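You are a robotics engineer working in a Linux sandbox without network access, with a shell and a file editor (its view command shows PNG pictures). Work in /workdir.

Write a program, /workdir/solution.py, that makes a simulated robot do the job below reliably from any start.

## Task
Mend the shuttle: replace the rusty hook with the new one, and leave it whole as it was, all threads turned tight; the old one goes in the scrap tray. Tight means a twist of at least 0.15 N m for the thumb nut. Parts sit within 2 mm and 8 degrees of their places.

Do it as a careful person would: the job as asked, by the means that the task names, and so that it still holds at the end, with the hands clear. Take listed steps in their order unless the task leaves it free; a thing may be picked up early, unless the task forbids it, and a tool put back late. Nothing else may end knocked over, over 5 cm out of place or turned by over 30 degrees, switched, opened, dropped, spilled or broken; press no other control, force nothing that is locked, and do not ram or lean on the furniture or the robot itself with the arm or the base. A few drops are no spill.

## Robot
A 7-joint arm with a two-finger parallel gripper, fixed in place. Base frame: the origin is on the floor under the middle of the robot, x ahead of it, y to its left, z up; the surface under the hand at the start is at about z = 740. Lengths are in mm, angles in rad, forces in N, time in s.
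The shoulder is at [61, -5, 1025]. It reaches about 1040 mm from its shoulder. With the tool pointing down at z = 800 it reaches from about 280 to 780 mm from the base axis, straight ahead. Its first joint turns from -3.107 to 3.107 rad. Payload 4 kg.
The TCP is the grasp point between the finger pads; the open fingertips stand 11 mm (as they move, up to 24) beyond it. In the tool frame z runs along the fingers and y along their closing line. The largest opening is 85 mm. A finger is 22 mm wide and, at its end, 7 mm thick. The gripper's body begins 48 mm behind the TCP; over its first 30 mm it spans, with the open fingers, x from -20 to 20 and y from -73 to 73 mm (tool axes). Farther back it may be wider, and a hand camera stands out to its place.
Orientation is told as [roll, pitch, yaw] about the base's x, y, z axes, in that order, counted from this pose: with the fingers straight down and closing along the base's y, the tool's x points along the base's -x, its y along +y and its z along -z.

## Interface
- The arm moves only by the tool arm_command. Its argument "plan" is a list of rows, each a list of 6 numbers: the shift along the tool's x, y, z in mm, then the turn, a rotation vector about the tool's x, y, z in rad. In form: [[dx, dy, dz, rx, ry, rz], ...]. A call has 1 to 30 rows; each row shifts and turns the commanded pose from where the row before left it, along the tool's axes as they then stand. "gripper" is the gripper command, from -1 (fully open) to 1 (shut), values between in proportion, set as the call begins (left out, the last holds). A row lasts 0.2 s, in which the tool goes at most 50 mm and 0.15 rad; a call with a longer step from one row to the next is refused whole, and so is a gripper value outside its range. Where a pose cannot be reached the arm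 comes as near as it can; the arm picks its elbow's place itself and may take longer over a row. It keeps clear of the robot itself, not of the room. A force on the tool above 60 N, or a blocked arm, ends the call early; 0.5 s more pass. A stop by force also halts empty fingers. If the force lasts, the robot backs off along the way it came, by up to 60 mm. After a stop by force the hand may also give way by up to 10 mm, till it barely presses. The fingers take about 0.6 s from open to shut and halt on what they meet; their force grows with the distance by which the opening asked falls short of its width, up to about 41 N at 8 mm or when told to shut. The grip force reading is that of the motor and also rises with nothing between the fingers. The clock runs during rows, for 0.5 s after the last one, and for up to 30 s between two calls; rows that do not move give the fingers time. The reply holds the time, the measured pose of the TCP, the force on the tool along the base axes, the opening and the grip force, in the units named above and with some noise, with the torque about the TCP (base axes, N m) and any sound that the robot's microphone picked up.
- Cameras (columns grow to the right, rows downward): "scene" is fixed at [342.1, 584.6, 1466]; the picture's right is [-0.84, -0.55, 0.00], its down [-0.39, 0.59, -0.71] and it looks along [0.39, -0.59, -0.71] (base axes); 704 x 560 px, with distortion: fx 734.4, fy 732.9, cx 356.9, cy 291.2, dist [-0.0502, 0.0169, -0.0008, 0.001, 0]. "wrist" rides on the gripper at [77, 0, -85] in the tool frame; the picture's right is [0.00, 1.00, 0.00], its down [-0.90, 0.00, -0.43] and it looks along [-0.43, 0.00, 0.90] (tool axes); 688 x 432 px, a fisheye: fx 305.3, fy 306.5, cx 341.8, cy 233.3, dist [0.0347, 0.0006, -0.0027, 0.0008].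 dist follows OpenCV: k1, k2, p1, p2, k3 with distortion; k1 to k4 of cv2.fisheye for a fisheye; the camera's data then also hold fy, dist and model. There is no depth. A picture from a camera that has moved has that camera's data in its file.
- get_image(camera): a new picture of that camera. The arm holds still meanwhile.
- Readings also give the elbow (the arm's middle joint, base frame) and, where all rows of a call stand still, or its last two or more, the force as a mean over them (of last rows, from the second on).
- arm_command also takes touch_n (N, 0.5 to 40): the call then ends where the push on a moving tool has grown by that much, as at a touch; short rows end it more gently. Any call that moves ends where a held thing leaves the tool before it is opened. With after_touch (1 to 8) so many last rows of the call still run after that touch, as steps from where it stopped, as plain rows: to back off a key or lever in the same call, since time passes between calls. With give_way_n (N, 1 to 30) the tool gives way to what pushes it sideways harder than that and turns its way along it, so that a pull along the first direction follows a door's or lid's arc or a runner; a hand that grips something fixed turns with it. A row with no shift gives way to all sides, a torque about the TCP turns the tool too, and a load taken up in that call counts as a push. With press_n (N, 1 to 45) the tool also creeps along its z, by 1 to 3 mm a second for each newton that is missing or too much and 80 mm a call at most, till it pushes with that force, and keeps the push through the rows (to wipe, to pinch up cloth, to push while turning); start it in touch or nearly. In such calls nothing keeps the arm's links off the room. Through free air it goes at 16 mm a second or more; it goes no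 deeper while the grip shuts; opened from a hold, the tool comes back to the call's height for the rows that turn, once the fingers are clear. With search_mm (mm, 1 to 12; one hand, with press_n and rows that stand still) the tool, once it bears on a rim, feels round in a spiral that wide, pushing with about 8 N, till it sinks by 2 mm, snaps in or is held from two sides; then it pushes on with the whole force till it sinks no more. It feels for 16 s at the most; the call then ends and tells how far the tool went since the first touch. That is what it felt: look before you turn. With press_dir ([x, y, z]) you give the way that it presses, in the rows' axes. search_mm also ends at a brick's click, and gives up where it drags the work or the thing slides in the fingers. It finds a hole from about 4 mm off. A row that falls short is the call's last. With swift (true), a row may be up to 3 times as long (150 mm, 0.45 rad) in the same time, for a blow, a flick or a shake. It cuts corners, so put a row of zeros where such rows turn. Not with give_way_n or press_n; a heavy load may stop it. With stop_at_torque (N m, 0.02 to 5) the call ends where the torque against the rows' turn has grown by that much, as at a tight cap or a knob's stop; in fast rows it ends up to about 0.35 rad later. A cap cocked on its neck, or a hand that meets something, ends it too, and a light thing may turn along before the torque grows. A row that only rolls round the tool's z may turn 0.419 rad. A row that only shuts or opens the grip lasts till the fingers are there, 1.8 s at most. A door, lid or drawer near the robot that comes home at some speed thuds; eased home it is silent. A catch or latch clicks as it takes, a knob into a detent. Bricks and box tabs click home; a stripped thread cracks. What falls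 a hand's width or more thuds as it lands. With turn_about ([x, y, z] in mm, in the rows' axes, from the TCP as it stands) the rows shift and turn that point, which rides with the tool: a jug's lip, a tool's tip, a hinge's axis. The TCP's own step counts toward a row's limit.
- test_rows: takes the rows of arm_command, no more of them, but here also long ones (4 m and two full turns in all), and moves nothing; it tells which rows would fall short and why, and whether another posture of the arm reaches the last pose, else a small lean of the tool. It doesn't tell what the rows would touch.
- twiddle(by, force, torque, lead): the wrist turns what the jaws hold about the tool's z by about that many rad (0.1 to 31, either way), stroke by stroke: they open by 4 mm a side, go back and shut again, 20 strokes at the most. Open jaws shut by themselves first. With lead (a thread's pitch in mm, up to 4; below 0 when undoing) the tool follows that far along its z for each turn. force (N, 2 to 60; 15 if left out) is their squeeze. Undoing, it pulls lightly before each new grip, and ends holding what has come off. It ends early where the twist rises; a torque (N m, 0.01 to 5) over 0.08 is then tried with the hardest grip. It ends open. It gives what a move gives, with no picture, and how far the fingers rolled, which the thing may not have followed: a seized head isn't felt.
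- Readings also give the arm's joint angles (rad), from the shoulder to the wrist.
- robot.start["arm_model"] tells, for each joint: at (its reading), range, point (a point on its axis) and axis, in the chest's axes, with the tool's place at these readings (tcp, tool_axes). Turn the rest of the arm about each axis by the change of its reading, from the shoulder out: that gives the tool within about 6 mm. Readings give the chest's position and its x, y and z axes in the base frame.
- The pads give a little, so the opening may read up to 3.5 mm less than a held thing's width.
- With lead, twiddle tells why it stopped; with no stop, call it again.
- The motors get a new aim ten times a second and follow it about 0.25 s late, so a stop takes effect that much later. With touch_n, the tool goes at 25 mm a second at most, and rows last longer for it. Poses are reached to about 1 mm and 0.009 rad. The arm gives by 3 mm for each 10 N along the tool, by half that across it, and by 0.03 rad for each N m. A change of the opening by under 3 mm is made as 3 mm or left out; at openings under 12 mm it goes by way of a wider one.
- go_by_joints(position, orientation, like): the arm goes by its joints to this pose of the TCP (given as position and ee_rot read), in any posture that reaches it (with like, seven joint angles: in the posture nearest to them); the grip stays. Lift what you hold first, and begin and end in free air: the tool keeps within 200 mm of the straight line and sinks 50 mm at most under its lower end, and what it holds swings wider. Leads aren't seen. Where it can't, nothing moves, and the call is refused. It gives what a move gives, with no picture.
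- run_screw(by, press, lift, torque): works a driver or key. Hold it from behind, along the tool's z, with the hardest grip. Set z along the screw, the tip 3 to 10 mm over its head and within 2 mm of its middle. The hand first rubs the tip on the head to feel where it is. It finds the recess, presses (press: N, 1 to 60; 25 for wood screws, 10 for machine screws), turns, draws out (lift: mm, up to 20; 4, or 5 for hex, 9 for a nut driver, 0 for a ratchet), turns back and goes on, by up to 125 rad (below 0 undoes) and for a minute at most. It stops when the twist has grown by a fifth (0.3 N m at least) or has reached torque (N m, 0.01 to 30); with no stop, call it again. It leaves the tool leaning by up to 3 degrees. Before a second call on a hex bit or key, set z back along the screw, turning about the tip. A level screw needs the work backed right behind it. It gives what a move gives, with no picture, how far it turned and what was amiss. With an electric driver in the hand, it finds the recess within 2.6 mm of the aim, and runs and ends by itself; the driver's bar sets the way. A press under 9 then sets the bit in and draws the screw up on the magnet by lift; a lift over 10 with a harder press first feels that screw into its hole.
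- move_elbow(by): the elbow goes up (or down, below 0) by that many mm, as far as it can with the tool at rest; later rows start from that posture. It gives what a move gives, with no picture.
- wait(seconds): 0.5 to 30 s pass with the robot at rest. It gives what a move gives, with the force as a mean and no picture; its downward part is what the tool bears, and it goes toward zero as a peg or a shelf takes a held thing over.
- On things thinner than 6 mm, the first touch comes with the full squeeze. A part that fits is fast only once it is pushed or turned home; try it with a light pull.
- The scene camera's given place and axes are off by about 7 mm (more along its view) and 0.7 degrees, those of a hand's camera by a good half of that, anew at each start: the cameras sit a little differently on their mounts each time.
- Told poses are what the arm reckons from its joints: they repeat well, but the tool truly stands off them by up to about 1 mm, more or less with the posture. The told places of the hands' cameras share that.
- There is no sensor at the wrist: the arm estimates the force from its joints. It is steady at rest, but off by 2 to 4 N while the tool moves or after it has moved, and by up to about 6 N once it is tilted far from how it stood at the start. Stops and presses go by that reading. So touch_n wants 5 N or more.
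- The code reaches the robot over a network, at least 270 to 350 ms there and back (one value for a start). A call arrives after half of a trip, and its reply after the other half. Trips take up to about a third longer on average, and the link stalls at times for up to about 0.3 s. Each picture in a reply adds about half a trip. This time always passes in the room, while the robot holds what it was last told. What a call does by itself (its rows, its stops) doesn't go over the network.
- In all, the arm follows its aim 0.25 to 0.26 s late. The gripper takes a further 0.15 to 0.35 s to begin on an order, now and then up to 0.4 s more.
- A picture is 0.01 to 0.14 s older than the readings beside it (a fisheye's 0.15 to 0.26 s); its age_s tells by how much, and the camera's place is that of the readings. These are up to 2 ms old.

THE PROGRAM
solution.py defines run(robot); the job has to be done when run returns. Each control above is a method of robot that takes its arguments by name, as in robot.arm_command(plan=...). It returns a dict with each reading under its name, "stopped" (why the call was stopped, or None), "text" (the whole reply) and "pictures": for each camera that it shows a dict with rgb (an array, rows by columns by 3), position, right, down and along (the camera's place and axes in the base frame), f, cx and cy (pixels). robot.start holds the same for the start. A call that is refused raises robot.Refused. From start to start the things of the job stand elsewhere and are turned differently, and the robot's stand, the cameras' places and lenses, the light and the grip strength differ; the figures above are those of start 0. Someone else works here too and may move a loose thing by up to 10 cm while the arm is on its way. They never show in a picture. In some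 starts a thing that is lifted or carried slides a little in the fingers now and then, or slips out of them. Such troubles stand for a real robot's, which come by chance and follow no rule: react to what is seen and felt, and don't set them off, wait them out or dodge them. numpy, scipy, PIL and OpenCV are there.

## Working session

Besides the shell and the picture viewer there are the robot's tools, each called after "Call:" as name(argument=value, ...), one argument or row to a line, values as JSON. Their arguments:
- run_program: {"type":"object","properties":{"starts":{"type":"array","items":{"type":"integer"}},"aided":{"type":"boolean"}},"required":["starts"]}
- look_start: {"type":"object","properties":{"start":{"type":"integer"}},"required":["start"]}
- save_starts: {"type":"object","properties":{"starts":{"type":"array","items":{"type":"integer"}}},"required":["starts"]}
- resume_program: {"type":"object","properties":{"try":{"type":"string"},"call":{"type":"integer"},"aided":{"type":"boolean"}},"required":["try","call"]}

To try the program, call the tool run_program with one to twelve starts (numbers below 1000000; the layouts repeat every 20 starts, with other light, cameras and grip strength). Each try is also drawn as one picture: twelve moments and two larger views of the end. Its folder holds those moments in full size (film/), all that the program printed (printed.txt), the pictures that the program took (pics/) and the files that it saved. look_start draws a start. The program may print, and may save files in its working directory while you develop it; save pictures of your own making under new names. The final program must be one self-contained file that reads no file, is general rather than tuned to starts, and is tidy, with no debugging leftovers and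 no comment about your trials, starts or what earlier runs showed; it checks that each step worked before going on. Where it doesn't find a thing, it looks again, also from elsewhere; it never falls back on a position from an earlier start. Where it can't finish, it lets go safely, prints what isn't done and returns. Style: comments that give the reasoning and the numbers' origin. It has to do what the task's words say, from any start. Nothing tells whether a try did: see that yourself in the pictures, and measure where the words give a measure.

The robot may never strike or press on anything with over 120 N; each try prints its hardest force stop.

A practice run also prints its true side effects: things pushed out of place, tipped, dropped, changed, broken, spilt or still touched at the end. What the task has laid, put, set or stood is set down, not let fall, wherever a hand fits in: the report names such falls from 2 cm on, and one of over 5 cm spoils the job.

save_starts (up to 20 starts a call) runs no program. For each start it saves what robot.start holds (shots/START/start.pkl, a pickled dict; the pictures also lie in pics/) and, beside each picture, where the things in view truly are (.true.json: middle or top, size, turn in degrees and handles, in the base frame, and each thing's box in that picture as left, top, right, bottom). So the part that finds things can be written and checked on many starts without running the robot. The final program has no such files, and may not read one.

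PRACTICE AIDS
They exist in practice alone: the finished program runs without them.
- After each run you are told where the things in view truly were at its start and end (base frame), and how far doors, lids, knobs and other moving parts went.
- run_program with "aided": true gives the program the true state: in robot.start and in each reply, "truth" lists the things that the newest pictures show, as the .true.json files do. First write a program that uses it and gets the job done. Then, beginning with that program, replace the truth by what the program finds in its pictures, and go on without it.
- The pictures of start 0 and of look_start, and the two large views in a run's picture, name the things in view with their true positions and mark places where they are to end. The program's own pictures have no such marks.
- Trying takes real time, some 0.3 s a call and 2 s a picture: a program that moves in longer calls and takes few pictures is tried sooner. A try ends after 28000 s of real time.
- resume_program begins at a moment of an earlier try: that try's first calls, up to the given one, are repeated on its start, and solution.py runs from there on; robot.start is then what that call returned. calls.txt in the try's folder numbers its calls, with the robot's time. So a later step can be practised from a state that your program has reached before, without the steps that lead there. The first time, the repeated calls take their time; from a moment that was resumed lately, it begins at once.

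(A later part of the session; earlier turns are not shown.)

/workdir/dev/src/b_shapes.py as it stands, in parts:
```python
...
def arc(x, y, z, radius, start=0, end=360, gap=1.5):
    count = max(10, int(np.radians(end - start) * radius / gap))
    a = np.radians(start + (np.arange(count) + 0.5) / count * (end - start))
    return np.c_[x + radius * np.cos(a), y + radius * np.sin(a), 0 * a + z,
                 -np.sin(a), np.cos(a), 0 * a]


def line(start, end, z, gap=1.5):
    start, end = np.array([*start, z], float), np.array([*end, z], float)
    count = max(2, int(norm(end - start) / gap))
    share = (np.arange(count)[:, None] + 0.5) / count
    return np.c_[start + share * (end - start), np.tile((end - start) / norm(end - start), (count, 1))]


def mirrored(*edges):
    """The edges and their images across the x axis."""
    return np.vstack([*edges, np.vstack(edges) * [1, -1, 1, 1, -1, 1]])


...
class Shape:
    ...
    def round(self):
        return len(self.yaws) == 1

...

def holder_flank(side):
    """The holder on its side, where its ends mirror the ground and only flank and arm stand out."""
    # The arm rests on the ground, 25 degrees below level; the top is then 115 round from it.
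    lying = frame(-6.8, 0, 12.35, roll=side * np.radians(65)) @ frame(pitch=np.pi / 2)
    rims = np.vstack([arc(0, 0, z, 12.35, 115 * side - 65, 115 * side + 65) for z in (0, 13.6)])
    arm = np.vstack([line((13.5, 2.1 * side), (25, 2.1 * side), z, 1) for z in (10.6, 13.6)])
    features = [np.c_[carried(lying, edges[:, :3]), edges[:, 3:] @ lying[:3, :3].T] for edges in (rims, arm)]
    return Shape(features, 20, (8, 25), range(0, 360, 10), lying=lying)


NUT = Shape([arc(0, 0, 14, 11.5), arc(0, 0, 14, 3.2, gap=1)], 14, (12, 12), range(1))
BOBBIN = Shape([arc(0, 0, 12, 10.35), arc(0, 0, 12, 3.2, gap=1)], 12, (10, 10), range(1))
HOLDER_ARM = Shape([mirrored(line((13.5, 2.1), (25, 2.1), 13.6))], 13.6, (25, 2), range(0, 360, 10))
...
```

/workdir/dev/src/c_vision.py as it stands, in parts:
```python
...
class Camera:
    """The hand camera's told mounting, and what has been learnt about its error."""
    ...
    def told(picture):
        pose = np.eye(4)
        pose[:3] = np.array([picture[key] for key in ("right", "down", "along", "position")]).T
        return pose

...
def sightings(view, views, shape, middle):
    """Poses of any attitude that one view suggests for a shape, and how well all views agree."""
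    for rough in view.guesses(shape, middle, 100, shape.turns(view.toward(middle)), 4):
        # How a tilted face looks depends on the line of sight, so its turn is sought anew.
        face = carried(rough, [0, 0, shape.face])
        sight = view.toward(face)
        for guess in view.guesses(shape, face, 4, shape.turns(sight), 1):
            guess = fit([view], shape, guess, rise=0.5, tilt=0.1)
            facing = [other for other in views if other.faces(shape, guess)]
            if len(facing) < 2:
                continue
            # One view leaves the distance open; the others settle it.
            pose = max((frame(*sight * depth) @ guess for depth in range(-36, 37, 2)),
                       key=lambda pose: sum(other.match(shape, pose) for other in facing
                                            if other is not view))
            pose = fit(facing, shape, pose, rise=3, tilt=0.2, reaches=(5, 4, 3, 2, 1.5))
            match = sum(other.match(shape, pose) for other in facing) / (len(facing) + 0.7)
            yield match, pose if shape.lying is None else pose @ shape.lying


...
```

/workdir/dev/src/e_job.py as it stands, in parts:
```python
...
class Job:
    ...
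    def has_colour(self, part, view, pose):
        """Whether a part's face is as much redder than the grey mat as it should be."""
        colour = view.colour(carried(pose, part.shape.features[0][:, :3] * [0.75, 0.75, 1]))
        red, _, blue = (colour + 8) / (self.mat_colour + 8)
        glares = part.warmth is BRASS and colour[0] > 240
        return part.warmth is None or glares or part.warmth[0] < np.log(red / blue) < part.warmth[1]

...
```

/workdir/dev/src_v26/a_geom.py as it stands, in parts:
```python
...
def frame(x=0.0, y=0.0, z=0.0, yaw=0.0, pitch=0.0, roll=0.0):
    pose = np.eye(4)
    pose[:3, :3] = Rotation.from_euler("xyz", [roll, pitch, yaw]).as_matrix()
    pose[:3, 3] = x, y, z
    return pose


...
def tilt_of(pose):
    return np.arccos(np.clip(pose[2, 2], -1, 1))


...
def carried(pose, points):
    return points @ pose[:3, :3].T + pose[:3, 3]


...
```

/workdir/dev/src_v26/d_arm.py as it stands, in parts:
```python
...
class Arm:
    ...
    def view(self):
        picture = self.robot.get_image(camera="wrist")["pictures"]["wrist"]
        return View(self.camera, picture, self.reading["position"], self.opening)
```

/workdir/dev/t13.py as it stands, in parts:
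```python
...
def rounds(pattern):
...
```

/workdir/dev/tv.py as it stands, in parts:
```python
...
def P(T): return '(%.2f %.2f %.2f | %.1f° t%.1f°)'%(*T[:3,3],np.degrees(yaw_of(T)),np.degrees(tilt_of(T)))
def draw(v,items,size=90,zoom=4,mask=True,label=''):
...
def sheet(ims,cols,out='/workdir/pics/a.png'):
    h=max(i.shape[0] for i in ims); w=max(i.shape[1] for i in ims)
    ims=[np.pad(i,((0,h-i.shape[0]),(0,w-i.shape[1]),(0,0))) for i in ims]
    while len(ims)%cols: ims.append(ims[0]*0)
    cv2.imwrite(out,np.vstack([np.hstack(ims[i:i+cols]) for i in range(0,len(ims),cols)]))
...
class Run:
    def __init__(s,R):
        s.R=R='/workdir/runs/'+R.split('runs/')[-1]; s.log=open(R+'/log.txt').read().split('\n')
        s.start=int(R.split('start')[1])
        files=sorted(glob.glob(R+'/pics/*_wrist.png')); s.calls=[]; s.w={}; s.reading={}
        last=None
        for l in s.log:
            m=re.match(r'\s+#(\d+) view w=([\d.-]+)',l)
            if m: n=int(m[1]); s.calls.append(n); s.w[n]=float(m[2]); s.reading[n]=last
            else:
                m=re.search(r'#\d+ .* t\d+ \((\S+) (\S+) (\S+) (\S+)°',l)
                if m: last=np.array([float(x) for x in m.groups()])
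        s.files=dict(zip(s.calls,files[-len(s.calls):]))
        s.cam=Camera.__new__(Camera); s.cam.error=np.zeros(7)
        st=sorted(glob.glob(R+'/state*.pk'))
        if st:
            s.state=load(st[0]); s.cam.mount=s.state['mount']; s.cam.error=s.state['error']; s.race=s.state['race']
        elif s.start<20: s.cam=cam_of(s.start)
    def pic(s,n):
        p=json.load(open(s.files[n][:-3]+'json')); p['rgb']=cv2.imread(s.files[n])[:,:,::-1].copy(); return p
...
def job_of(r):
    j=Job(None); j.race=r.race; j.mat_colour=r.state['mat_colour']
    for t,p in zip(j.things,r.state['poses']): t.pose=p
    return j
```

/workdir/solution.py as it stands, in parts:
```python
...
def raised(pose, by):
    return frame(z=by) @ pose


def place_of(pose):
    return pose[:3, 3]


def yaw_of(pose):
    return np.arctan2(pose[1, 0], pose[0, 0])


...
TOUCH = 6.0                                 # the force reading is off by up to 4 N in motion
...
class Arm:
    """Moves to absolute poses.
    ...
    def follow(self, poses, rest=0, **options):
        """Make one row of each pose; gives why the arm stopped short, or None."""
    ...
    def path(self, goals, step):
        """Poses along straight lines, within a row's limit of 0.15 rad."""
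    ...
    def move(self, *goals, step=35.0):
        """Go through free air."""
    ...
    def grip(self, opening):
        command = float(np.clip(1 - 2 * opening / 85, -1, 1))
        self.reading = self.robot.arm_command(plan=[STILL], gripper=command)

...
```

```bash
cd /workdir; grep -n -E "bobbin holder': \(|look_round\(bobbin holder|stand_up\(bobbin h" runs/022_start58/log.txt | tail -32 | cut -c1-200; cat > dev/t16.py <<'E'
__name__='x'; exec(open('/workdir/dev/t13.py').read())
for c in rounds('022_start58'):
    if c['name']=='bobbin holder' and c['calls'][0]==927:
        r=c['run']; print(c['near'][:2,3], c['calls'])
        sheet([draw(r.view(n),[(Shape([arc(0,0,0,0.1)],0,0,range(1)),frame(603,150,763))],size=110,zoom=3.2,label=str(n)) for n in c['calls']],4)
E
python3 dev/t16.py; cat /tmp/a.txt | tail -12
```

```text
2294:   < look_round(bobbin holder, (600.88 5.51 759.70 -85.6°)) = False pose (600.88 5.51 759.70 -85.6°) in race (-6.92 -0.03 7.28 -85.6°)
2318:   > look_round(bobbin holder, (603.73 5.37 767.39 86.9°))
2355:   < look_round(bobbin holder, (603.73 5.37 767.39 86.9°)) = False pose (603.73 5.37 767.39 86.9°) in race (-4.08 -0.17 14.97 86.9°)
2492:   > look_round(bobbin holder, (604.04 5.80 767.85 -74.4°))
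2529:   < look_round(bobbin holder, (604.04 5.80 767.85 -74.4°)) = False pose (604.04 5.80 767.85 -74.4°) in race (-3.77 0.26 15.43 -74.4°)
2628:   > look_round(bobbin holder, (604.04 5.80 767.85 -74.4°))
2665:   < look_round(bobbin holder, (604.04 5.80 767.85 -74.4°)) = False pose (604.04 5.80 767.85 -74.4°) in race (-3.77 0.26 15.43 -74.4°)
2770:   > look_round(bobbin holder, (604.04 5.80 767.85 -74.4°))
2807:   < look_round(bobbin holder, (604.04 5.80 767.85 -74.4°)) = False pose (604.04 5.80 767.85 -74.4°) in race (-3.77 0.26 15.43 -74.4°)
2908:   > look_round(bobbin holder, (604.45 6.54 767.85 -74.6°))
2945:   < look_round(bobbin holder, (604.45 6.54 767.85 -74.6°)) = False pose (604.45 6.54 767.85 -74.6°) in race (-3.77 0.26 15.43 -74.4°)
2984:   > look_round(bobbin holder, (609.03 6.22 780.41 100.9°))
3021:   < look_round(bobbin holder, (609.03 6.22 780.41 100.9°)) = False pose (609.03 6.22 780.41 100.9°) in race (0.82 -0.05 27.99 101.2°)
3137:   > look_round(bobbin holder, (608.21 6.27 752.42 -0.2°))
3174:   < look_round(bobbin holder, (608.21 6.27 752.42 -0.2°)) = False pose (609.03 6.22 780.41 100.9°) in race (0.82 -0.05 27.99 101.2°)
3175:   > look_round(bobbin holder, (718.21 5.87 752.42 -0.2°))
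3212:   < look_round(bobbin holder, (718.21 5.87 752.42 -0.2°)) = False pose (609.03 6.22 780.41 100.9°) in race (0.82 -0.05 27.99 101.2°)
3213:   > look_round(bobbin holder, (458.21 6.81 752.42 -0.2°))
3250:   < look_round(bobbin holder, (458.21 6.81 752.42 -0.2°)) = False pose (609.03 6.22 780.41 100.9°) in race (0.82 -0.05 27.99 101.2°)
3251:   > look_round(bobbin holder, (607.60 -163.73 752.42 -0.2°))
3288:   < look_round(bobbin holder, (607.60 -163.73 752.42 -0.2°)) = False pose (609.03 6.22 780.41 100.9°) in race (0.82 -0.05 27.99 101.2°)
3289:   > look_round(bobbin holder, (608.83 176.27 752.42 -0.2°))
3326:   < look_round(bobbin holder, (608.83 176.27 752.42 -0.2°)) = True pose (593.52 150.83 764.16 55.0° t89.4) in race (-15.22 144.50 11.74 55.2° t89.4)
3327:   > stand_up(bobbin holder, [])
3341:        truth {'bobbin holder': ([534.0, -122.0, 790.0], -100.0, 11), 'rusty hook': ([604.0, 226.0, 766.0], -89.0, 0), 'scrap tray': ([610.0, 231.0, 764.0], -90.0, 0)}
3350:   < stand_up(bobbin holder, []) = True 
3353:   > look_round(bobbin holder, (549.48 -198.52 752.42 -0.2°))
3357:        truth {'bobbin holder': ([561.0, -196.0, 761.0], -103.0, 0)}
3380:   < look_round(bobbin holder, (549.48 -198.52 752.42 -0.2°)) = True pose (554.68 -193.80 752.33 -13.3° t1.6) in race (-52.81 -200.26 -0.09 -13.1° t1.6)
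3396:        truth {'bobbin holder': ([561.0, -195.0, 761.0], -103.0, 0)}
3405:        truth {'bobbin holder': ([614.0, 6.0, 810.0], -90.0, 0)}
3440:        truth {'new hook': ([612.0, 6.0, 788.0], -92.0, 0), 'bobbin holder': ([615.0, 6.0, 793.0], -91.0, 0)}
[605.41  57.11] [927, 929, 931, 933, 935, 937, 939]
58 927 90 dist 93  | two 0 0.00 / 0.23 | one 0 0.00 / 0.20 | one55 0 0.00 / 0.21
58 953 90 dist 144  | two 0 0.00 / 0.22 | one 0 0.00 / 0.27 | one55 0 0.00 / 0.28
58 980 90 dist 145  | two 0 0.00 / 0.22 | one 0 0.00 / 0.22 | one55 0 0.00 / 0.23
58 1047 90 dist 145  | two 0 0.00 / 0.25 | one 0 0.00 / 0.28 | one55 0 0.00 / 0.29
58 1062 90 dist 185  | two 0 0.00 / 0.17 | one 0 0.00 / 0.17 | one55 0 0.00 / 0.18
58 1077 90 dist 205  | two 0 0.00 / 0.16 | one 0 0.00 / 0.22 | one55 0 0.00 / 0.19
58 1092 90 dist 314  | two 0 0.00 / 0.32 | one 0 0.00 / 0.34 | one55 0 0.00 / 0.35
58 1107 90 dist 26  | two 0 0.00 / 0.21 | one 0 0.00 / 0.24 | one55 0 0.00 / 0.24
```

View /workdir/pics/a.png

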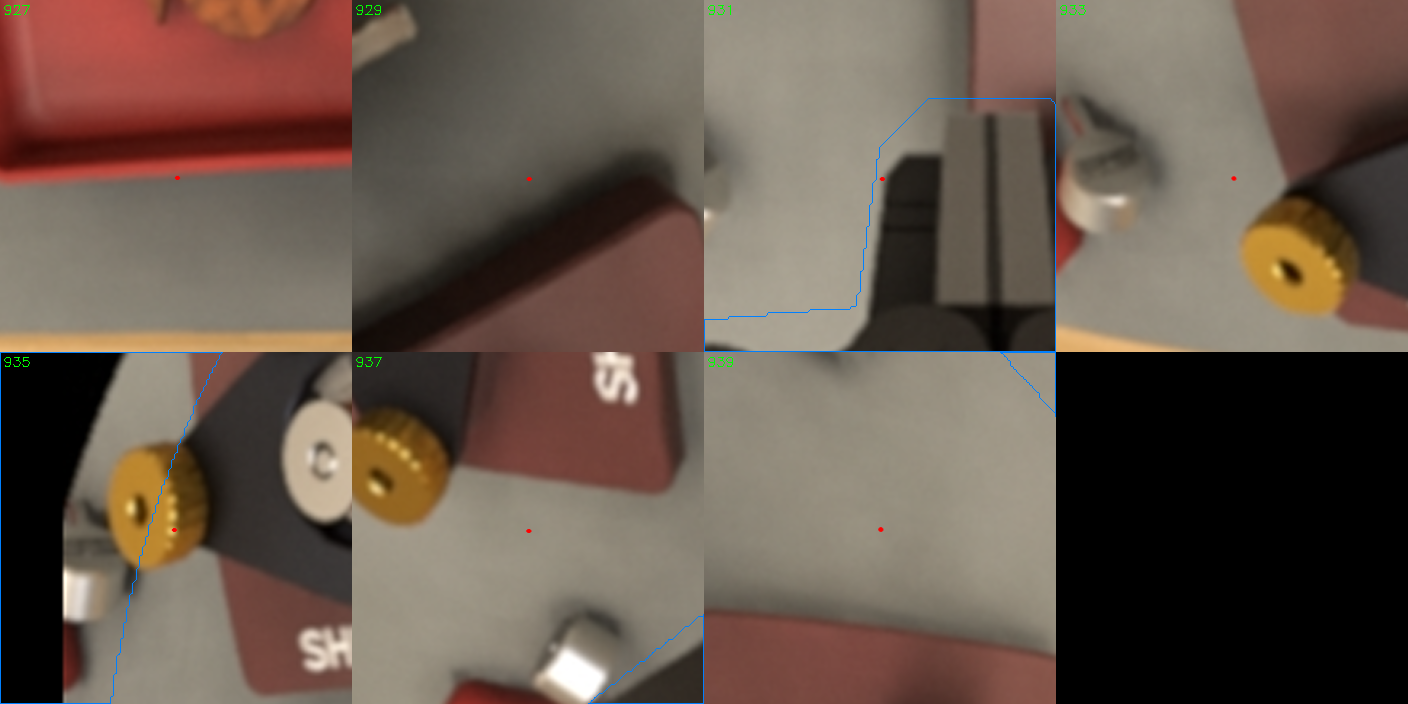

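```bash
cd /workdir; pkill -f t15.py; cat > dev/t16.py <<'E'
__name__='x'; exec(open('/workdir/dev/t13.py').read())
r=Run('022_start58')
for n in r.calls[::25]+[927,929,931,933,1107,1109]:
    p=r.pic(n); h=Camera.told(p)@inv(r.cam.mount); print(n,r.files[n][-14:],P(h),r.reading[n])
E
python3 dev/t16.py
```

```text
2 /003_wrist.png (640.09 28.72 1009.83 | -0.0° t0.6°) [ 640.1   29.7 1009.7   -0.1]
112 1025_wrist.png (646.04 -67.38 852.37 | 0.1° t0.0°) [457.   67.6 852.9  85.7]
226 1083_wrist.png (682.94 174.81 921.78 | -0.0° t0.3°) [ 620.4 -137.4  852.    -0.2]
309 1135_wrist.png (762.11 76.88 852.10 | 0.2° t0.0°) [492.5 105.8 852.3   0.1]
384 1187_wrist.png (479.95 179.72 851.89 | -85.7° t0.0°) [444.3 -34.9 851.5 -86.1]
469 1242_wrist.png (528.58 -140.52 852.54 | -0.1° t0.2°) [607.9   5.1 810.8  -0.1]
545 1292_wrist.png (572.65 4.62 839.76 | 0.1° t0.5°) [515.6  87.6 852.5  -0. ]
625 1342_wrist.png (683.14 173.59 922.37 | 0.0° t0.0°) [ 474.6 -343.5  853.1   -0.1]
754 1392_wrist.png (529.02 23.10 840.09 | -0.0° t0.0°) [516.3  83.6 851.9   0.1]
837 1444_wrist.png (571.88 139.78 840.84 | -0.0° t0.7°) [572.9   5.7 840.1   0. ]
943 1493_wrist.png (570.21 4.60 840.63 | -0.1° t0.7°) [576.2   5.9 840.2  -0. ]
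1006 1547_wrist.png (683.12 176.17 922.57 | -0.2° t0.3°) [422.3   6.5 922.2  -0.3]
1057 1598_wrist.png (763.48 -66.81 852.36 | 0.2° t0.7°) [479.   10.9 852.7 -86.1]
1111 1648_wrist.png (480.55 180.51 852.22 | -85.7° t0.0°) [652.9 247.5 851.8  -0. ]
1166 /187_wrist.png (512.04 124.77 810.37 | 0.0° t0.6°) [648.5  77.1 852.   -0.1]
1216 /326_wrist.png (549.37 -47.50 851.96 | -0.1° t0.7°) [272.6 174.6 921.7  -0.1]
1272 /404_wrist.png (614.73 31.34 851.49 | 0.0° t0.6°) [422.6 176.1 921.7   0. ]
1325 /488_wrist.png (422.13 -195.24 852.01 | -85.9° t0.0°) [682.1 176.3 922.6  -0.1]
1378 /572_wrist.png (560.44 -40.53 852.06 | 0.0° t0.0°) [593.5 -17.5 840.8  -0.1]
1436 /646_wrist.png (635.59 14.50 851.92 | 0.3° t0.6°) [654.2  77.6 852.2  -0.1]
1486 /733_wrist.png (515.08 124.96 840.44 | 0.1° t0.2°) [ 675.7 -320.   922.1   -0.2]
1539 /874_wrist.png (568.02 -265.86 852.42 | 0.2° t0.5°) [330.6  12.1 852.4 -86. ]
1609 /983_wrist.png (603.04 124.55 782.99 | 1.7° t0.0°) [ 554.4 -194.   805.9  -14.6]
927 1479_wrist.png (530.03 150.01 852.78 | 0.1° t0.5°) [571.2  57.2 851.9  -0.2]
929 /147_wrist.png (574.21 110.23 799.28 | 57.2° t0.0°) [530.4 201.8 851.9  -0.3]
931 1481_wrist.png (649.71 76.82 852.89 | 0.1° t0.0°) [650.9 128.8 851.8  -0.1]
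933 1483_wrist.png (649.53 -67.35 852.77 | 0.1° t0.0°) [650.8 -14.9 851.8  -0.1]
1107 1644_wrist.png (653.58 103.61 852.33 | -0.0° t0.4°) [572.9 175.8 851.8   0. ]
1109 1646_wrist.png (533.65 30.26 852.35 | -0.0° t0.0°) [532.9 320.8 851.8  -0. ]
```

```bash
cd /workdir; sed -i "s|files=sorted(glob.glob(R+'/pics/\*_wrist.png'));|files=sorted(glob.glob(R+'/pics/*_wrist.png'),key=lambda f:int(f.split('/')[-1].split('_')[0]));|" dev/tv.py; (timeout 560 python3 dev/t15.py 022_start58 > /tmp/a.txt 2>&1 &) ; timeout 560 python3 dev/t15.py '027_start75' > /tmp/b.txt 2>&1; sleep 30; cat /tmp/a.txt /tmp/b.txt
```

```text
58 927 90 dist 93  | two 0 0.26 / 0.30 | one 1 0.36 / 0.31 | one55 0 0.23 / 0.32
58 953 90 dist 144  | two 0 0.00 / 0.24 | one 0 0.00 / 0.28 | one55 0 0.00 / 0.29
58 980 90 dist 145  | two 0 0.00 / 0.27 | one 0 0.00 / 0.29 | one55 0 0.00 / 0.32
58 1047 90 dist 145  | two 0 0.00 / 0.36 | one 0 0.00 / 0.36 | one55 0 0.00 / 0.29
58 1062 90 dist 185  | two 0 0.00 / 0.25 | one 0 0.00 / 0.25 | one55 0 0.00 / 0.25
58 1077 90 dist 205  | two 0 0.00 / 0.26 | one 0 0.00 / 0.28 | one55 0 0.00 / 0.29
58 1092 90 dist 314  | two 0 0.00 / 0.26 | one 0 0.00 / 0.29 | one55 0 0.00 / 0.34
58 1107 90 dist 26  | two 2 0.44 / 0.26 | one 2 0.46 / 0.30 | one55 2 0.46 / 0.32
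75 38 90 dist 99  | two 0 0.00 / 0.27 | one 0 0.00 / 0.28 | one55 0 0.00 / 0.29
75 122 90 dist 138  | two 0 0.00 / 0.24 | one 0 0.00 / 0.22 | one55 0 0.00 / 0.31
75 182 90 dist 166  | two 0 0.00 / 0.26 | one 0 0.00 / 0.30 | one55 0 0.00 / 0.28
75 197 90 dist 76  | two 8 0.53 / 0.34 | one 7 0.53 / 0.35 | one55 5 0.55 / 0.34
75 310 90 dist 261  | two 0 0.00 / 0.30 | one 0 0.00 / 0.30 | one55 0 0.00 / 0.34
75 325 90 dist 328  | two 0 0.00 / 0.31 | one 0 0.00 / 0.31 | one55 0 0.00 / 0.32
75 355 90 dist 76  | two 7 0.54 / 0.32 | one 7 0.54 / 0.38 | one55 7 0.56 / 0.38
```

```bash
cd /workdir; python3 - <<'E'
def sub(f,a,b):
    s=open(f).read(); assert s.count(a)==1,(f,a,s.count(a)); open(f,'w').write(s.replace(a,b))
B='dev/src/b_shapes.py'; C='dev/src/c_vision.py'
s=open(B).read(); i=s.index('def holder_flank'); j=s.index('NUT = Shape(')
s=s[:i]+'''def holder_flank(side):
    """The holder on its side, where its ends mirror the ground and only flank and arm stand out."""
    # The arm rests on the ground, 25 degrees below level; the top is then 115 round from it.
    lying = frame(-6.8, 0, 12.35, roll=side * np.radians(65)) @ frame(pitch=np.pi / 2)
    own = np.vstack([arc(0, 0, z, 12.35, 115 * side - 65, 115 * side + 65) for z in (0, 13.6)]
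                    + [line((13.5, 2.1 * side), (26, 2.1 * side), z, 1) for z in (10.4, 13.6)])
    edges = np.vstack([np.c_[carried(lying, own[:, :3]), own[:, 3:] @ lying[:3, :3].T],
                       mirrored(line((-6, 12.4), (6, 12.4), 13.5))])
    return Shape([edges], 20, (8, 25), range(0, 360, 10), lying=lying)


'''+s[j:]
open(B,'w').write(s)
sub(C,'''            yield match, pose if shape.lying is None else pose @ shape.lying
''','''            if shape.lying is None:
                yield match, pose
            elif tilt_of(pose) < 0.12:      # that shape holds only on level ground
                yield match, pose @ shape.lying
''')
E
cat > dev/t17.py <<'E'
__name__='x'; exec(open('/workdir/dev/t13.py').read())
res=[]; seen=set()
for pat in sys.argv[2:]:
  for c in rounds(pat):
    if len(c['calls'])<6: continue
    key=(c['run'].R,c['name'],tuple(np.round(c['near'][:2,3]/8)),str(c['truth']))
    if key in seen: continue
    seen.add(key)
    r=c['run']; j=job_of(r); part=next(p for p in j.parts if p.name==c['name']); vs=[r.view(n) for n in c['calls']]; out=[]
    for k,(v,rise) in enumerate(zip(vs,cycle((15,35,0)))):
        for q,sh in enumerate((part.shape,*part.fallen)):
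            out+=[(m,p,k,q,sum(j.has_colour(part,w,p) for w in vs)) for m,p in sightings(v,vs,sh,np.r_[c['near'][:2,3],j.mat+rise]) if m>0.3]
        if any(o[0]>0.55 and o[4]>1 for o in out) and k>=2: break
    res.append(dict(R=r.R,call=c['calls'][0],name=c['name'],truth=c['truth'],st=c['st'],race=j.race,out=out,ok=c['ok'],pose=c['pose']))
    pickle.dump(res,open(sys.argv[1],'wb')); print(r.R,c['calls'][0],len(out),flush=True)
E
nohup python3 dev/t17.py /tmp/r1.pk '027_*' > /tmp/a.txt 2>&1 &
nohup python3 dev/t17.py /tmp/r2.pk '021_*' '022_*' > /tmp/b.txt 2>&1 &
sleep 560; wc -l /tmp/a.txt /tmp/b.txt; tail -2 /tmp/a.txt /tmp/b.txt
```

```text
  14 /tmp/a.txt
   5 /tmp/b.txt
  19 totaltail: option used in invalid context -- 2
```

```bash
cd /workdir; grep -n -E "> insert\(bobbin holder" runs/027_start78/log.txt; awk '/> insert\(bobbin holder/{f=1} f{print} /< check_seat\(bobbin holder/{if(f)exit}' runs/027_start78/log.txt | grep -E "feel|truth \{'|see_hold|race_stands|check_seat|release" | cut -c1-220 | head -50; echo; for f in runs/02[2-7]*/log.txt; do awk -v F=$f '/> insert\(bobbin holder/{f=1;s=""} f&&/< feel/{n=split($0,a,"= "); s=s" "sprintf("%.1f",a[n]-3)} /< insert\(bobbin holder/{f=0; print F, s, $NF}' $f; done | sed 's|runs/||; s|/log.txt||'
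```

```text
1007:  > insert(bobbin holder, rests=0)
   < feel((603.13 124.21 814.80 0.0°), step=4) = -0.30 
        truth {'bobbin holder': ([616.0, 4.0, 809.0], -89.0, 0)}
   < see_hold(view521) = (-0.47 0.14 -30.98 -0.9°) was (-0.51 0.14 -30.98 -0.8°) m=0.67
   < race_stands(view521) = True d=(-0.86 0.76 0.00 0.0°) m=0.57
   < feel((607.74 3.19 812.80 0.7°)) = 13.60 
   < feel((607.45 3.47 812.80 1.7°)) = 14.70 
   < feel((607.79 2.62 812.80 0.4°)) = 3.90 
   < feel((608.16 3.73 812.80 -0.3°)) = 4.00 
   < feel((606.95 3.05 812.80 1.2°)) = 4.00 
   < feel((608.49 2.72 812.80 1.5°)) = 13.80 
   < feel((607.48 4.13 812.80 -0.0°)) = 3.90 
        truth {'new hook': ([611.0, 4.0, 788.0], -85.0, 0), 'bobbin holder': ([614.0, 4.0, 793.0], -90.0, 0)}
  < check_seat(bobbin holder) = None pose (606.35 3.59 784.82 0.0°) in race (-1.25 -0.29 32.00 0.3°)

022_start58  -2.9 1.4 1.9 12.6 13.0 1.3 11.7 0.2 True
022_start59  -3.0 0.2 True
023_start60  -2.7 -0.1 True
023_start61  -2.7 -0.1 True
024_start62  -2.6 0.0 True
024_start63  -3.0 False
024_start63  -2.4 1.0 1.0 1.0 0.2 True
024_start64  -2.5 -0.1 True
024_start65  -3.8 1.4 1.0 11.7 11.3 1.5 11.4 0.3 True
024_start66  -2.9 1.7 11.7 0.3 True
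024_start67  -4.0 -0.2 True
024_start68  -3.4 -0.4 True
024_start69  -2.8 False
024_start69  -3.1 0.9 0.8 1.3 9.7 12.4 1.0 12.2 12.3 0.9 True
024_start70  -3.5 -0.1 True
024_start71  -2.7 11.5 11.8 1.5 10.5 10.8 11.4 3.2 0.5 True
024_start72  -2.5 0.2 True
024_start73  -2.8 0.0 True
027_start74  -3.1 -0.1 True
027_start76  -3.0 0.1 True
027_start78  -3.3 10.6 11.7 0.9 1.0 1.0 10.8 0.9 True
027_start79  -2.2 0.0 True
027_start80  -3.1 1.2 11.7 0.4 True
027_start81  -2.5 -0.3 True
027_start82  -3.5 8.9 13.2 3.6 4.6 11.9 4.5 11.8 0.3 True
027_start82  -3.2 9.5 0.7 0.2 True
027_start83  -2.6 0.1 True
```

```bash
cd /workdir; awk '/> insert\(bobbin holder/{f++} f==2{print} /< check_seat\(bobbin holder/{if(f)exit}' runs/024_start63/log.txt | cut -c1-200 | head -50; echo; awk '/> insert\(bobbin holder/{f++} f==2{print} /< check_seat\(bobbin holder/{if(f)exit}' runs/024_start69/log.txt | grep -E "touch|feel" | cut -c1-150 | head -50; cat dev/x4.py
```

```text
  > insert(bobbin holder, rests=0)
      #522  {'plan': 8, 'touch_n': 6.0} t1196 (654.00 174.70 815.30 1.1°) F [0.5, -0.2, -0.9] Mz -0.32 w 24.4 g 25.8 q7 -0.54 
   < feel((654.23 175.19 814.70 1.2°), step=4) = 0.60 
      #523  {'plan': 12} t1199 (656.60 54.60 832.90 -0.3°) F [-0.5, 0.4, -0.1] Mz -0.23 w 24.4 g 25.6 q7 -0.39 
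      #524 view w=24.4 hand (656.60 54.60 832.90 -0.3°)
   < see_hold(view524) = (1.33 -0.08 -31.38 1.1°) was (1.28 -0.07 -31.38 -0.0°) m=0.64
   < race_stands(view524) = True d=(-0.12 0.52 0.00 0.2°) m=0.64
      #525  {'plan': 3} t1201 (656.40 54.80 831.00 -1.3°) F [-0.8, 0.9, -0.3] Mz -0.25 w 24.4 g 25.7 q7 -0.40 
      #526  {'plan': 13, 'touch_n': 6.0} t1204 (657.00 55.00 816.70 -1.3°) F [-1.2, 1.3, 1.1] Mz -0.27 w 24.4 g 25.3 q7 -0.41 stopped in row 13: the force on the tool changed by as much as was asked; 
   < feel((657.04 54.72 812.70 -1.2°)) = 4.00 
      #527  {'plan': 1} t1206 (655.90 54.80 830.00 -1.3°) F [0.2, 0.4, -0.4] Mz -0.39 w 24.4 g 25.5 q7 -0.40 
      #528  {'plan': 3} t1207 (656.40 54.80 830.20 -0.3°) F [0.5, 0.5, -0.3] Mz -0.34 w 24.4 g 25.0 q7 -0.39 
      #529  {'plan': 12, 'touch_n': 6.0} t1210 (657.00 54.80 816.70 -0.3°) F [-0.3, -0.3, 1.4] Mz -0.18 w 24.4 g 25.1 q7 -0.39 stopped in row 12: the force on the tool changed by as much as was asked;
   < feel((656.75 54.96 812.70 -0.2°)) = 4.00 
      #530  {'plan': 1} t1211 (656.40 55.00 830.00 -0.3°) F [0.2, -0.3, 0.0] Mz -0.37 w 24.4 g 25.8 q7 -0.38 
      #531  {'plan': 3} t1213 (656.50 54.10 830.60 -1.3°) F [-0.1, -0.3, 0.0] Mz -0.27 w 24.4 g 25.2 q7 -0.40 
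      #532  {'plan': 12, 'touch_n': 6.0} t1216 (657.50 54.90 816.70 -1.3°) F [-1.1, 0.6, 1.1] Mz -0.23 w 24.4 g 25.3 q7 -0.40 stopped in row 12: the force on the tool changed by as much as was asked; 
   < feel((657.09 54.16 812.70 -1.5°)) = 4.00 
      #533  {'plan': 1} t1217 (657.30 54.30 830.40 -1.3°) F [-1.1, 0.6, -0.1] Mz -0.58 w 24.4 g 25.2 q7 -0.39 
      #534  {'plan': 3} t1219 (657.50 54.50 830.50 -2.3°) F [-1.4, 0.2, 0.0] Mz -0.29 w 24.4 g 25.1 q7 -0.41 
      #535  {'plan': 12, 'touch_n': 6.0} t1222 (657.60 55.20 815.90 -2.3°) F [-0.8, -0.1, 0.5] Mz -0.22 w 24.4 g 25.5 q7 -0.41 stopped in row 12: the force on the tool changed by as much as was asked;
   < feel((657.47 55.29 812.70 -2.2°)) = 3.20 
      #536  {'plan': 1, 'gripper': 0.14} t1224 (657.70 55.20 816.20 -2.3°) F [-0.9, -0.2, 0.7] Mz -0.22 w 36.4 g 0.0 q7 -0.41 
      #537  {'plan': 5} t1225 (657.80 55.20 838.20 -2.3°) F [-0.6, -0.6, -0.1] Mz -0.26 w 36.4 g 0.1 q7 -0.39 
  < insert(bobbin holder, rests=0) = True 
      #538  {'plan': 3} t1227 (622.70 55.40 840.20 -0.4°) F [-1.0, -0.1, -0.1] Mz -0.18 w 36.4 g 0.0 q7 -0.41 
      #539 view w=36.4 hand (622.70 55.40 840.20 -0.4°)
   < passes(bobbin holder, view539, (658.71 55.35 784.32 -2.3°), need=0.35) = True m=0.81 w=-0.03
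  < check_seat(bobbin holder) = None pose (658.71 55.35 784.32 -2.3°) in race (0.68 0.53 32.00 -2.2°)

      #425  {'plan': 8, 'touch_n': 6.0} t984 (603.70 174.80 814.60 -0.0°) F [-1.6, 3.0, -1.4] Mz -0.15 w 24.4 g 32.8 q7 -0.51 
   < feel((603.24 175.07 814.70 0.2°), step=4) = -0.10 
      #429  {'plan': 12, 'touch_n': 6.0} t992 (608.40 55.30 816.60 -0.4°) F [-4.6, 2.4, 0.2] Mz -0.06 w 24.4 g 32.9 q7 -0.33 stopped in row 12: the fo
   < feel((607.79 54.95 812.70 -0.5°)) = 3.90 
      #432  {'plan': 12, 'touch_n': 6.0} t998 (607.70 55.50 816.50 0.4°) F [-2.9, 2.4, 2.3] Mz -0.09 w 24.4 g 32.5 q7 -0.32 stopped in row 11: the for
   < feel((607.49 55.22 812.70 0.5°)) = 3.80 
      #435  {'plan': 13, 'touch_n': 6.0} t1004 (607.70 55.20 817.00 -0.6°) F [-3.4, 3.2, 2.1] Mz 0.05 w 24.4 g 32.5 q7 -0.33 stopped in row 13: the fo
   < feel((607.84 54.38 812.70 -0.8°)) = 4.30 
      #438  {'plan': 12, 'touch_n': 6.0} t1010 (608.60 54.80 825.40 -1.6°) F [-3.3, 1.5, -0.5] Mz -0.05 w 24.4 g 32.2 q7 -0.34 stopped in row 7: the f
   < feel((608.21 55.49 812.70 -1.5°)) = 12.70 
      #441  {'plan': 13, 'touch_n': 6.0} t1014 (606.70 55.30 828.10 -0.1°) F [-2.5, 2.7, 0.6] Mz -0.06 w 24.4 g 32.4 q7 -0.31 stopped in row 6: the fo
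   < feel((607.00 54.81 812.70 0.0°)) = 15.40 
      #444  {'plan': 12, 'touch_n': 6.0} t1020 (609.40 54.80 816.70 0.4°) F [-2.5, 4.1, 0.7] Mz -0.03 w 24.4 g 32.9 q7 -0.31 stopped in row 12: the fo
   < feel((608.54 54.47 812.70 0.3°)) = 4.00 
      #447  {'plan': 12, 'touch_n': 6.0} t1025 (607.90 55.60 827.90 -1.0°) F [-2.2, 1.3, 1.5] Mz -0.1 w 24.4 g 32.2 q7 -0.33 stopped in row 6: the for
   < feel((607.53 55.89 812.70 -1.2°)) = 15.20 
      #450  {'plan': 13, 'touch_n': 6.0} t1029 (607.60 54.00 828.00 -1.5°) F [-3.7, 0.8, 2.6] Mz -0.19 w 24.4 g 32.4 q7 -0.33 stopped in row 6: the fo
   < feel((607.30 54.01 812.70 -1.1°)) = 15.30 
      #453  {'plan': 12, 'touch_n': 6.0} t1035 (608.80 55.60 816.60 0.5°) F [-3.9, 0.3, 0.5] Mz 0.13 w 24.4 g 32.7 q7 -0.30 stopped in row 12: the for
   < feel((608.85 55.34 812.70 0.4°)) = 3.90 

_persist4 = Job.persist
def _p4(self, step, *a):
    if a and not hasattr(self, 'x4'):
        self.x4 = 1; self.holder.pose = frame(650.07, 224.73, 751.92); self.holder.upset = True
        self.arm.aim = self.arm.pose; self.arm.free_moves = 0
    return _persist4(self, step, *a)
Job.persist = _p4
```

```bash
cd /workdir; cat dev/src/*.py > solution.py; cat >> solution.py <<'E'

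def run(robot):
    Camera.__init__ = lambda s, r: None
    arm = Arm(robot)
    start = arm.pose
    print('start', place_of(start).round(2), arm.reading['contact_force'])
    arm.grip(36)
    arm.move(raised(arm.aim, 25), step=10)
    arm.grip(0)
    for dx, dy in ((0, 0), (0, 0), (0, 0)):
        goal = frame(657.5 + dx, 55 + dy, 815)
        arm.move(raised(goal, 15))
        arm.follow(arm.path([goal], 0.7), touch_n=TOUCH)
        print('top', (dx, dy), place_of(arm.pose).round(2), arm.reading['contact_force'])
        arm.move(raised(arm.aim, 8))
E
grep -n -E "^(529|535) " runs/024_start63/calls.txt
```

```text
529:529 1210.3 s arm_command
535:535 1222.1 s arm_command
```

Call:
resume_program(
  try="024_start63",
  call=529,
)

```text
start 63: the program ran to its end; ended at 1234 s after 12 calls; force stops 0; side effects: none; picture: runs/028_start63/film.png
truly, at the start (base frame, mm): new hook middle [654.0, -95.0, 770.0], turned -90.0 degrees; race cover middle [658.0, 55.0, 792.0], turned -90.0 degrees; bobbin holder middle [665.0, 55.0, 793.0], turned -90.0 degrees; thumb nut middle [658.0, 105.0, 797.0], turned -90.0 degrees; thumb nut middle [658.0, 5.0, 797.0], turned -90.0 degrees; rusty hook middle [662.0, 55.0, 788.0], turned -90.0 degrees; scrap top [660.0, 280.0, 757.0], turned -90.0 degrees; shuttle race middle [658.0, 55.0, 776.0], turned -90.0 degrees; shuttle repair board middle [720.0, 55.0, 750.0], turned -90.0 degrees
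truly, at the end (base frame, mm): new hook middle [662.0, 55.0, 788.0], turned -88.0 degrees; race cover middle [659.0, 55.0, 792.0], turned -90.0 degrees; bobbin holder middle [665.0, 55.0, 794.0], turned -90.0 degrees; thumb nut middle [658.0, 105.0, 797.0], turned -175.0 degrees; thumb nut middle [659.0, 5.0, 797.0], turned -164.0 degrees; rusty hook middle [654.0, 276.0, 766.0], turned -91.0 degrees; scrap top [660.0, 280.0, 757.0], turned -90.0 degrees; shuttle race middle [658.0, 55.0, 776.0], turned -90.0 degrees; shuttle repair board middle [720.0, 55.0, 750.0], turned -90.0 degrees; scrap tray middle [660.0, 280.0, 764.0], turned -90.0 degrees; shuttle leaflet middle [980.0, 55.0, 873.0], turned -90.0 degrees
start [656.9  54.8 816.8] [-0.3, -0.3, 1.4]
top (0, 0) [658.3  55.2 825.2] [-0.8, -0.5, 1.9]
top (0, 0) [657.6  55.2 825.3] [-0.6, -1.3, 2.1]
top (0, 0) [658.1  54.7 825.1] [-1.1, -0.6, 2.1]
```

Call:
resume_program(
  try="024_start63",
  call=535,
)

```text
start 63: the program ran to its end; ended at 1247 s after 12 calls; force stops 0; side effects: none; picture: runs/029_start63/film.png
truly, at the start (base frame, mm): new hook middle [654.0, -95.0, 770.0], turned -90.0 degrees; race cover middle [658.0, 55.0, 792.0], turned -90.0 degrees; bobbin holder middle [665.0, 55.0, 793.0], turned -90.0 degrees; thumb nut middle [658.0, 105.0, 797.0], turned -90.0 degrees; thumb nut middle [658.0, 5.0, 797.0], turned -90.0 degrees; rusty hook middle [662.0, 55.0, 788.0], turned -90.0 degrees; scrap top [660.0, 280.0, 757.0], turned -90.0 degrees; shuttle race middle [658.0, 55.0, 776.0], turned -90.0 degrees; shuttle repair board middle [720.0, 55.0, 750.0], turned -90.0 degrees
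truly, at the end (base frame, mm): new hook middle [663.0, 55.0, 788.0], turned -88.0 degrees; race cover middle [659.0, 55.0, 792.0], turned -90.0 degrees; bobbin holder middle [666.0, 55.0, 793.0], turned -92.0 degrees; thumb nut middle [658.0, 105.0, 797.0], turned -175.0 degrees; thumb nut middle [659.0, 5.0, 797.0], turned -164.0 degrees; rusty hook middle [654.0, 276.0, 766.0], turned -91.0 degrees; scrap top [660.0, 280.0, 757.0], turned -90.0 degrees; shuttle race middle [658.0, 55.0, 776.0], turned -90.0 degrees; shuttle repair board middle [720.0, 55.0, 750.0], turned -90.0 degrees; scrap tray middle [660.0, 280.0, 764.0], turned -90.0 degrees; shuttle leaflet middle [980.0, 55.0, 873.0], turned -90.0 degrees
start [657.6  55.4 815.9] [-0.8, -0.1, 0.5]
top (0, 0) [657.2  55.3 824.3] [-0.9, 0.7, 1.7]
top (0, 0) [657.6  54.6 824.3] [-1.0, 1.6, 2.1]
top (0, 0) [657.   54.5 824.2] [-0.5, 1.0, 0.7]
```

```bash
cd /workdir; cat dev/src/*.py > solution.py; cat >> solution.py <<'E'

def run(robot):
    Camera.__init__ = lambda s, r: None
    arm = Arm(robot)
    base = arm.pose
    def show(w): print(w, place_of(arm.pose).round(2), np.degrees([yaw_of(arm.pose), tilt_of(arm.pose)]).round(1), arm.reading['contact_force'], arm.reading['torque'], arm.reading['stopped'])
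    show('start')
    base = raised(base, -1.5)
    arm.follow([base], rest=2); show('pressed')
    for name, pose in [('yaw+', frame(yaw=0.02)), ('yaw-', frame(yaw=-0.02)), ('yaw--', frame(yaw=-0.04)), ('0', frame()),
                       ('x+', frame(0.7)), ('x-', frame(-0.7)), ('y+', frame(0, 0.7)), ('y-', frame(0, -0.7)), ('0', frame()),
                       ('x++', frame(1.4)), ('x--', frame(-1.4)), ('y++', frame(0, 1.4)), ('y--', frame(0, -1.4)), ('0', frame())]:
        arm.follow([base @ pose], rest=2); show(name)
    arm.grip(36)
    arm.move(raised(arm.aim, 25), step=10)
E
```

```text
(no output)
```

Call:
resume_program(
  try="024_start63",
  call=529,
)

```text
start 63: the program ran to its end; ended at 1235 s after 17 calls; force stops 0; side effects: none; picture: runs/030_start63/film.png
truly, at the start (base frame, mm): new hook middle [654.0, -95.0, 770.0], turned -90.0 degrees; race cover middle [658.0, 55.0, 792.0], turned -90.0 degrees; bobbin holder middle [665.0, 55.0, 793.0], turned -90.0 degrees; thumb nut middle [658.0, 105.0, 797.0], turned -90.0 degrees; thumb nut middle [658.0, 5.0, 797.0], turned -90.0 degrees; rusty hook middle [662.0, 55.0, 788.0], turned -90.0 degrees; scrap top [660.0, 280.0, 757.0], turned -90.0 degrees; shuttle race middle [658.0, 55.0, 776.0], turned -90.0 degrees; shuttle repair board middle [720.0, 55.0, 750.0], turned -90.0 degrees
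truly, at the end (base frame, mm): new hook middle [662.0, 55.0, 788.0], turned -88.0 degrees; race cover middle [659.0, 55.0, 792.0], turned -90.0 degrees; bobbin holder middle [664.0, 54.0, 794.0], turned -89.0 degrees; thumb nut middle [658.0, 105.0, 797.0], turned -175.0 degrees; thumb nut middle [658.0, 5.0, 797.0], turned -164.0 degrees; rusty hook middle [654.0, 276.0, 766.0], turned -91.0 degrees; scrap top [660.0, 280.0, 757.0], turned -90.0 degrees; shuttle race middle [658.0, 55.0, 776.0], turned -90.0 degrees; shuttle repair board middle [720.0, 55.0, 750.0], turned -90.0 degrees; scrap tray middle [660.0, 280.0, 764.0], turned -90.0 degrees; shuttle leaflet middle [980.0, 55.0, 873.0], turned -90.0 degrees
start [656.9  54.8 816.8] [-0.3  0.1] [-0.3, -0.3, 1.4] [-0.16, -0.37, -0.18] stopped in row 12: the force on the tool changed by as much as was asked; the commanded pose now lies on the row's line, as far along as the tool got
pressed [656.9  54.8 816.7] [-0.3  0.2] [-0.7, -0.1, 3.9] [-0.06, -0.31, -0.19] None
yaw+ [656.8  54.7 816.7] [1.1 0.1] [-0.2, 0.2, 4.0] [-0.18, -0.23, -0.44] None
yaw- [656.8  55.1 816.6] [-1.   0.3] [0.2, 0.0, 4.1] [-0.17, -0.21, -0.22] None
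yaw-- [656.8  55.3 816.5] [-1.9  0.2] [0.6, 1.0, 3.5] [-0.11, -0.33, -0.2] None
0 [656.8  54.8 816.6] [-0.2  0.4] [-0.1, 0.3, 4.2] [-0.15, -0.3, -0.24] None
x+ [656.8  54.8 816.5] [-0.2  0.4] [-0.1, 0.3, 4.1] [-0.17, -0.31, -0.24] None
x- [656.3  54.9 816.6] [-0.2  0.4] [0.6, -0.1, 3.8] [-0.18, -0.31, -0.23] None
y+ [656.6  54.9 816.5] [-0.2  0.4] [-0.2, 0.0, 3.9] [-0.16, -0.36, -0.23] None
y- [656.6  54.9 816.5] [-0.2  0.4] [-0.2, 0.0, 3.9] [-0.17, -0.36, -0.22] None
0 [656.6  54.9 816.5] [-0.2  0.4] [-0.2, 0.0, 4.0] [-0.17, -0.38, -0.22] None
x++ [657.3  54.6 816.5] [-0.1  0.4] [-1.6, 0.4, 4.5] [-0.11, -0.39, -0.29] None
x-- [656.1  54.7 816.7] [-0.2  0.3] [0.2, 0.3, 3.5] [-0.08, -0.35, -0.23] None
y++ [656.6  55.2 816.6] [-0.2  0.4] [-0.8, -0.9, 4.4] [-0.18, -0.28, -0.11] None
y-- [656.4  54.3 816.6] [0.  0.2] [-0.1, 1.5, 3.1] [-0.05, -0.4, -0.25] None
0 [656.5  54.3 816.5] [-0.1  0.2] [-1.0, 0.8, 4.8] [-0.03, -0.39, -0.24] None
```

```bash
cd /workdir; cat dev/src/*.py > solution.py; cat >> solution.py <<'E'

def run(robot):
    Camera.__init__ = lambda s, r: None
    arm = Arm(robot)
    base = arm.pose
    def show(w): print(w, place_of(arm.pose).round(2), np.degrees([yaw_of(arm.pose), tilt_of(arm.pose)]).round(1), arm.reading['contact_force'])
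    show('start')
    arm.follow([raised(base, 3)], rest=1); show('lifted')
    arm.grip(36)
    arm.move(raised(arm.aim, 25), step=10)
    arm.grip(0)
    for _ in range(2):
        arm.move(raised(base, 13))
        arm.follow(arm.path([raised(base, -2)], 0.7), touch_n=TOUCH)
        print('top over first stop', round(arm.pose[2, 3] - base[2, 3], 2), arm.pose[2, 3].round(2))
        arm.move(raised(arm.aim, 8))
E
for r in 024_start65 024_start66 027_start80 027_start78 024_start71; do echo $r; awk '/> insert\(bobbin holder/{f++} f>=1{print} /< check_seat\(bobbin holder/{if(f)exit}' runs/$r/log.txt | grep -E "touch_n" | awk '{print $1,$6,$7,$8,$9,$10,$11,$12,$13,$14}' ; done; wc -l /tmp/a.txt /tmp/b.txt
```

```text
024_start65
#429 t997 (602.60 225.00 813.10 0.4°) F [-0.3, 2.5, 1.0]
#433 t1005 (607.30 105.30 816.30 -1.6°) F [0.7, 1.8, 2.9]
#436 t1012 (606.70 105.10 815.90 -0.6°) F [0.2, 1.8, 1.2]
#439 t1017 (606.30 104.10 826.60 -1.9°) F [0.5, 1.3, 3.0]
#442 t1021 (606.90 106.20 826.20 -2.8°) F [-0.2, 1.3, 2.8]
#445 t1027 (606.20 105.20 816.40 -1.1°) F [-1.0, 2.3, 2.1]
#448 t1032 (607.60 103.90 826.30 -1.1°) F [0.2, 1.6, 1.6]
#451 t1038 (606.30 105.70 815.20 -2.6°) F [0.4, 0.8, 4.4]
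024_start66
#401 t930 (652.90 173.90 814.90 0.1°) F [0.7, 1.6, 1.0]
#405 t938 (657.60 54.40 817.50 0.1°) F [0.5, 1.4, 3.3]
#408 t943 (656.00 54.90 827.50 1.4°) F [1.7, 1.3, 3.0]
#411 t948 (657.10 53.70 816.10 -0.1°) F [-0.6, 2.0, 6.4]
027_start80
#401 t989 (703.70 176.50 814.70 1.6°) F [-1.5, 0.5, 0.2]
#405 t998 (708.60 56.20 817.00 0.7°) F [-0.8, 0.3, 1.0]
#408 t1002 (707.60 56.80 827.50 1.1°) F [-1.5, -0.2, 1.7]
#411 t1008 (707.80 56.00 816.20 0.2°) F [-0.6, 0.3, 1.7]
027_start78
#519 t1264 (603.90 124.80 814.50 0.1°) F [1.5, 0.4, 1.1]
#523 t1272 (608.70 3.40 826.40 0.6°) F [0.2, 1.1, 2.1]
#526 t1276 (607.30 3.30 827.50 1.6°) F [0.9, 1.7, 1.2]
#529 t1283 (607.70 2.90 816.70 0.6°) F [-0.9, 0.5, 2.0]
#532 t1288 (607.80 3.30 816.80 -0.4°) F [1.1, 0.5, 2.3]
#535 t1294 (607.30 3.20 816.80 1.5°) F [1.5, 0.2, 2.3]
#538 t1299 (608.30 2.90 826.60 1.5°) F [1.3, 1.0, 1.8]
#541 t1305 (607.50 3.60 816.70 0.1°) F [-0.4, -0.3, 2.7]
024_start71
#413 t952 (654.50 125.40 815.50 0.0°) F [-1.4, -1.2, 0.5]
#417 t960 (659.80 5.50 827.70 -0.4°) F [-1.8, 2.1, 1.7]
#420 t964 (658.70 5.70 828.00 0.7°) F [-0.4, 1.2, 1.0]
#423 t971 (659.00 4.40 817.70 -0.7°) F [0.2, 1.2, 0.3]
#426 t975 (659.50 5.30 826.70 -1.7° t0.7) F [-0.7, -1.4,
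#429 t980 (657.90 5.20 827.00 0.2°) F [-0.8, 0.5, 0.6]
#432 t985 (660.60 4.70 827.60 0.1°) F [-1.2, 1.2, 3.0]
#435 t990 (658.60 6.00 819.40 -1.3°) F [0.1, -0.4, -1.3]
#438 t997 (659.00 4.20 816.70 -0.8°) F [-2.3, -0.3, 5.9]
  28 /tmp/a.txt
  45 /tmp/b.txt
  73 total
```

Call:
resume_program(
  try="024_start63",
  call=529,
)

```text
start 63: the program ran to its end; ended at 1229 s after 10 calls; force stops 0; side effects: none; picture: runs/031_start63/film.png
truly, at the start (base frame, mm): new hook middle [654.0, -95.0, 770.0], turned -90.0 degrees; race cover middle [658.0, 55.0, 792.0], turned -90.0 degrees; bobbin holder middle [665.0, 55.0, 793.0], turned -90.0 degrees; thumb nut middle [658.0, 105.0, 797.0], turned -90.0 degrees; thumb nut middle [658.0, 5.0, 797.0], turned -90.0 degrees; rusty hook middle [662.0, 55.0, 788.0], turned -90.0 degrees; scrap top [660.0, 280.0, 757.0], turned -90.0 degrees; shuttle race middle [658.0, 55.0, 776.0], turned -90.0 degrees; shuttle repair board middle [720.0, 55.0, 750.0], turned -90.0 degrees
truly, at the end (base frame, mm): new hook middle [662.0, 55.0, 788.0], turned -88.0 degrees; race cover middle [659.0, 55.0, 792.0], turned -90.0 degrees; bobbin holder middle [665.0, 55.0, 794.0], turned -87.0 degrees; thumb nut middle [658.0, 105.0, 797.0], turned -175.0 degrees; thumb nut middle [659.0, 5.0, 797.0], turned -164.0 degrees; rusty hook middle [654.0, 276.0, 766.0], turned -91.0 degrees; scrap top [660.0, 280.0, 757.0], turned -90.0 degrees; shuttle race middle [658.0, 55.0, 776.0], turned -90.0 degrees; shuttle repair board middle [720.0, 55.0, 750.0], turned -90.0 degrees; scrap tray middle [660.0, 280.0, 764.0], turned -90.0 degrees; shuttle leaflet middle [980.0, 55.0, 873.0], turned -90.0 degrees
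start [656.9  54.8 816.8] [-0.3  0.1] [-0.3, -0.3, 1.4]
lifted [656.1  54.2 820. ] [-0.3  0.1] [0.0, -0.1, 0.2]
top over first stop 8.6 825.4
top over first stop 8.5 825.3
```

```bash
cd /workdir; cat > dev/t16.py <<'E'
exec(open('/workdir/dev/tv.py').read())
dot=Shape([arc(0,0,0,0.01)+[100,0,0,0,0,0]],0,0,range(1))
ims=[]
r=Run('027_start77')
for n in (38,40,42,44): ims.append(draw(r.view(n),[(dot,frame(530.2,109.3,762))],size=80,zoom=4.4,mask=False,label=str(n)))
r=Run('024_start63')
for n in [c for c in r.calls if 505<c<545][-4:]: ims.append(draw(r.view(n),[(dot,frame(662,55,793))],size=130,zoom=2.7,mask=False,label=str(n)))
sheet(ims,4)
E
python3 dev/t16.py
```

```text
(no output)
```

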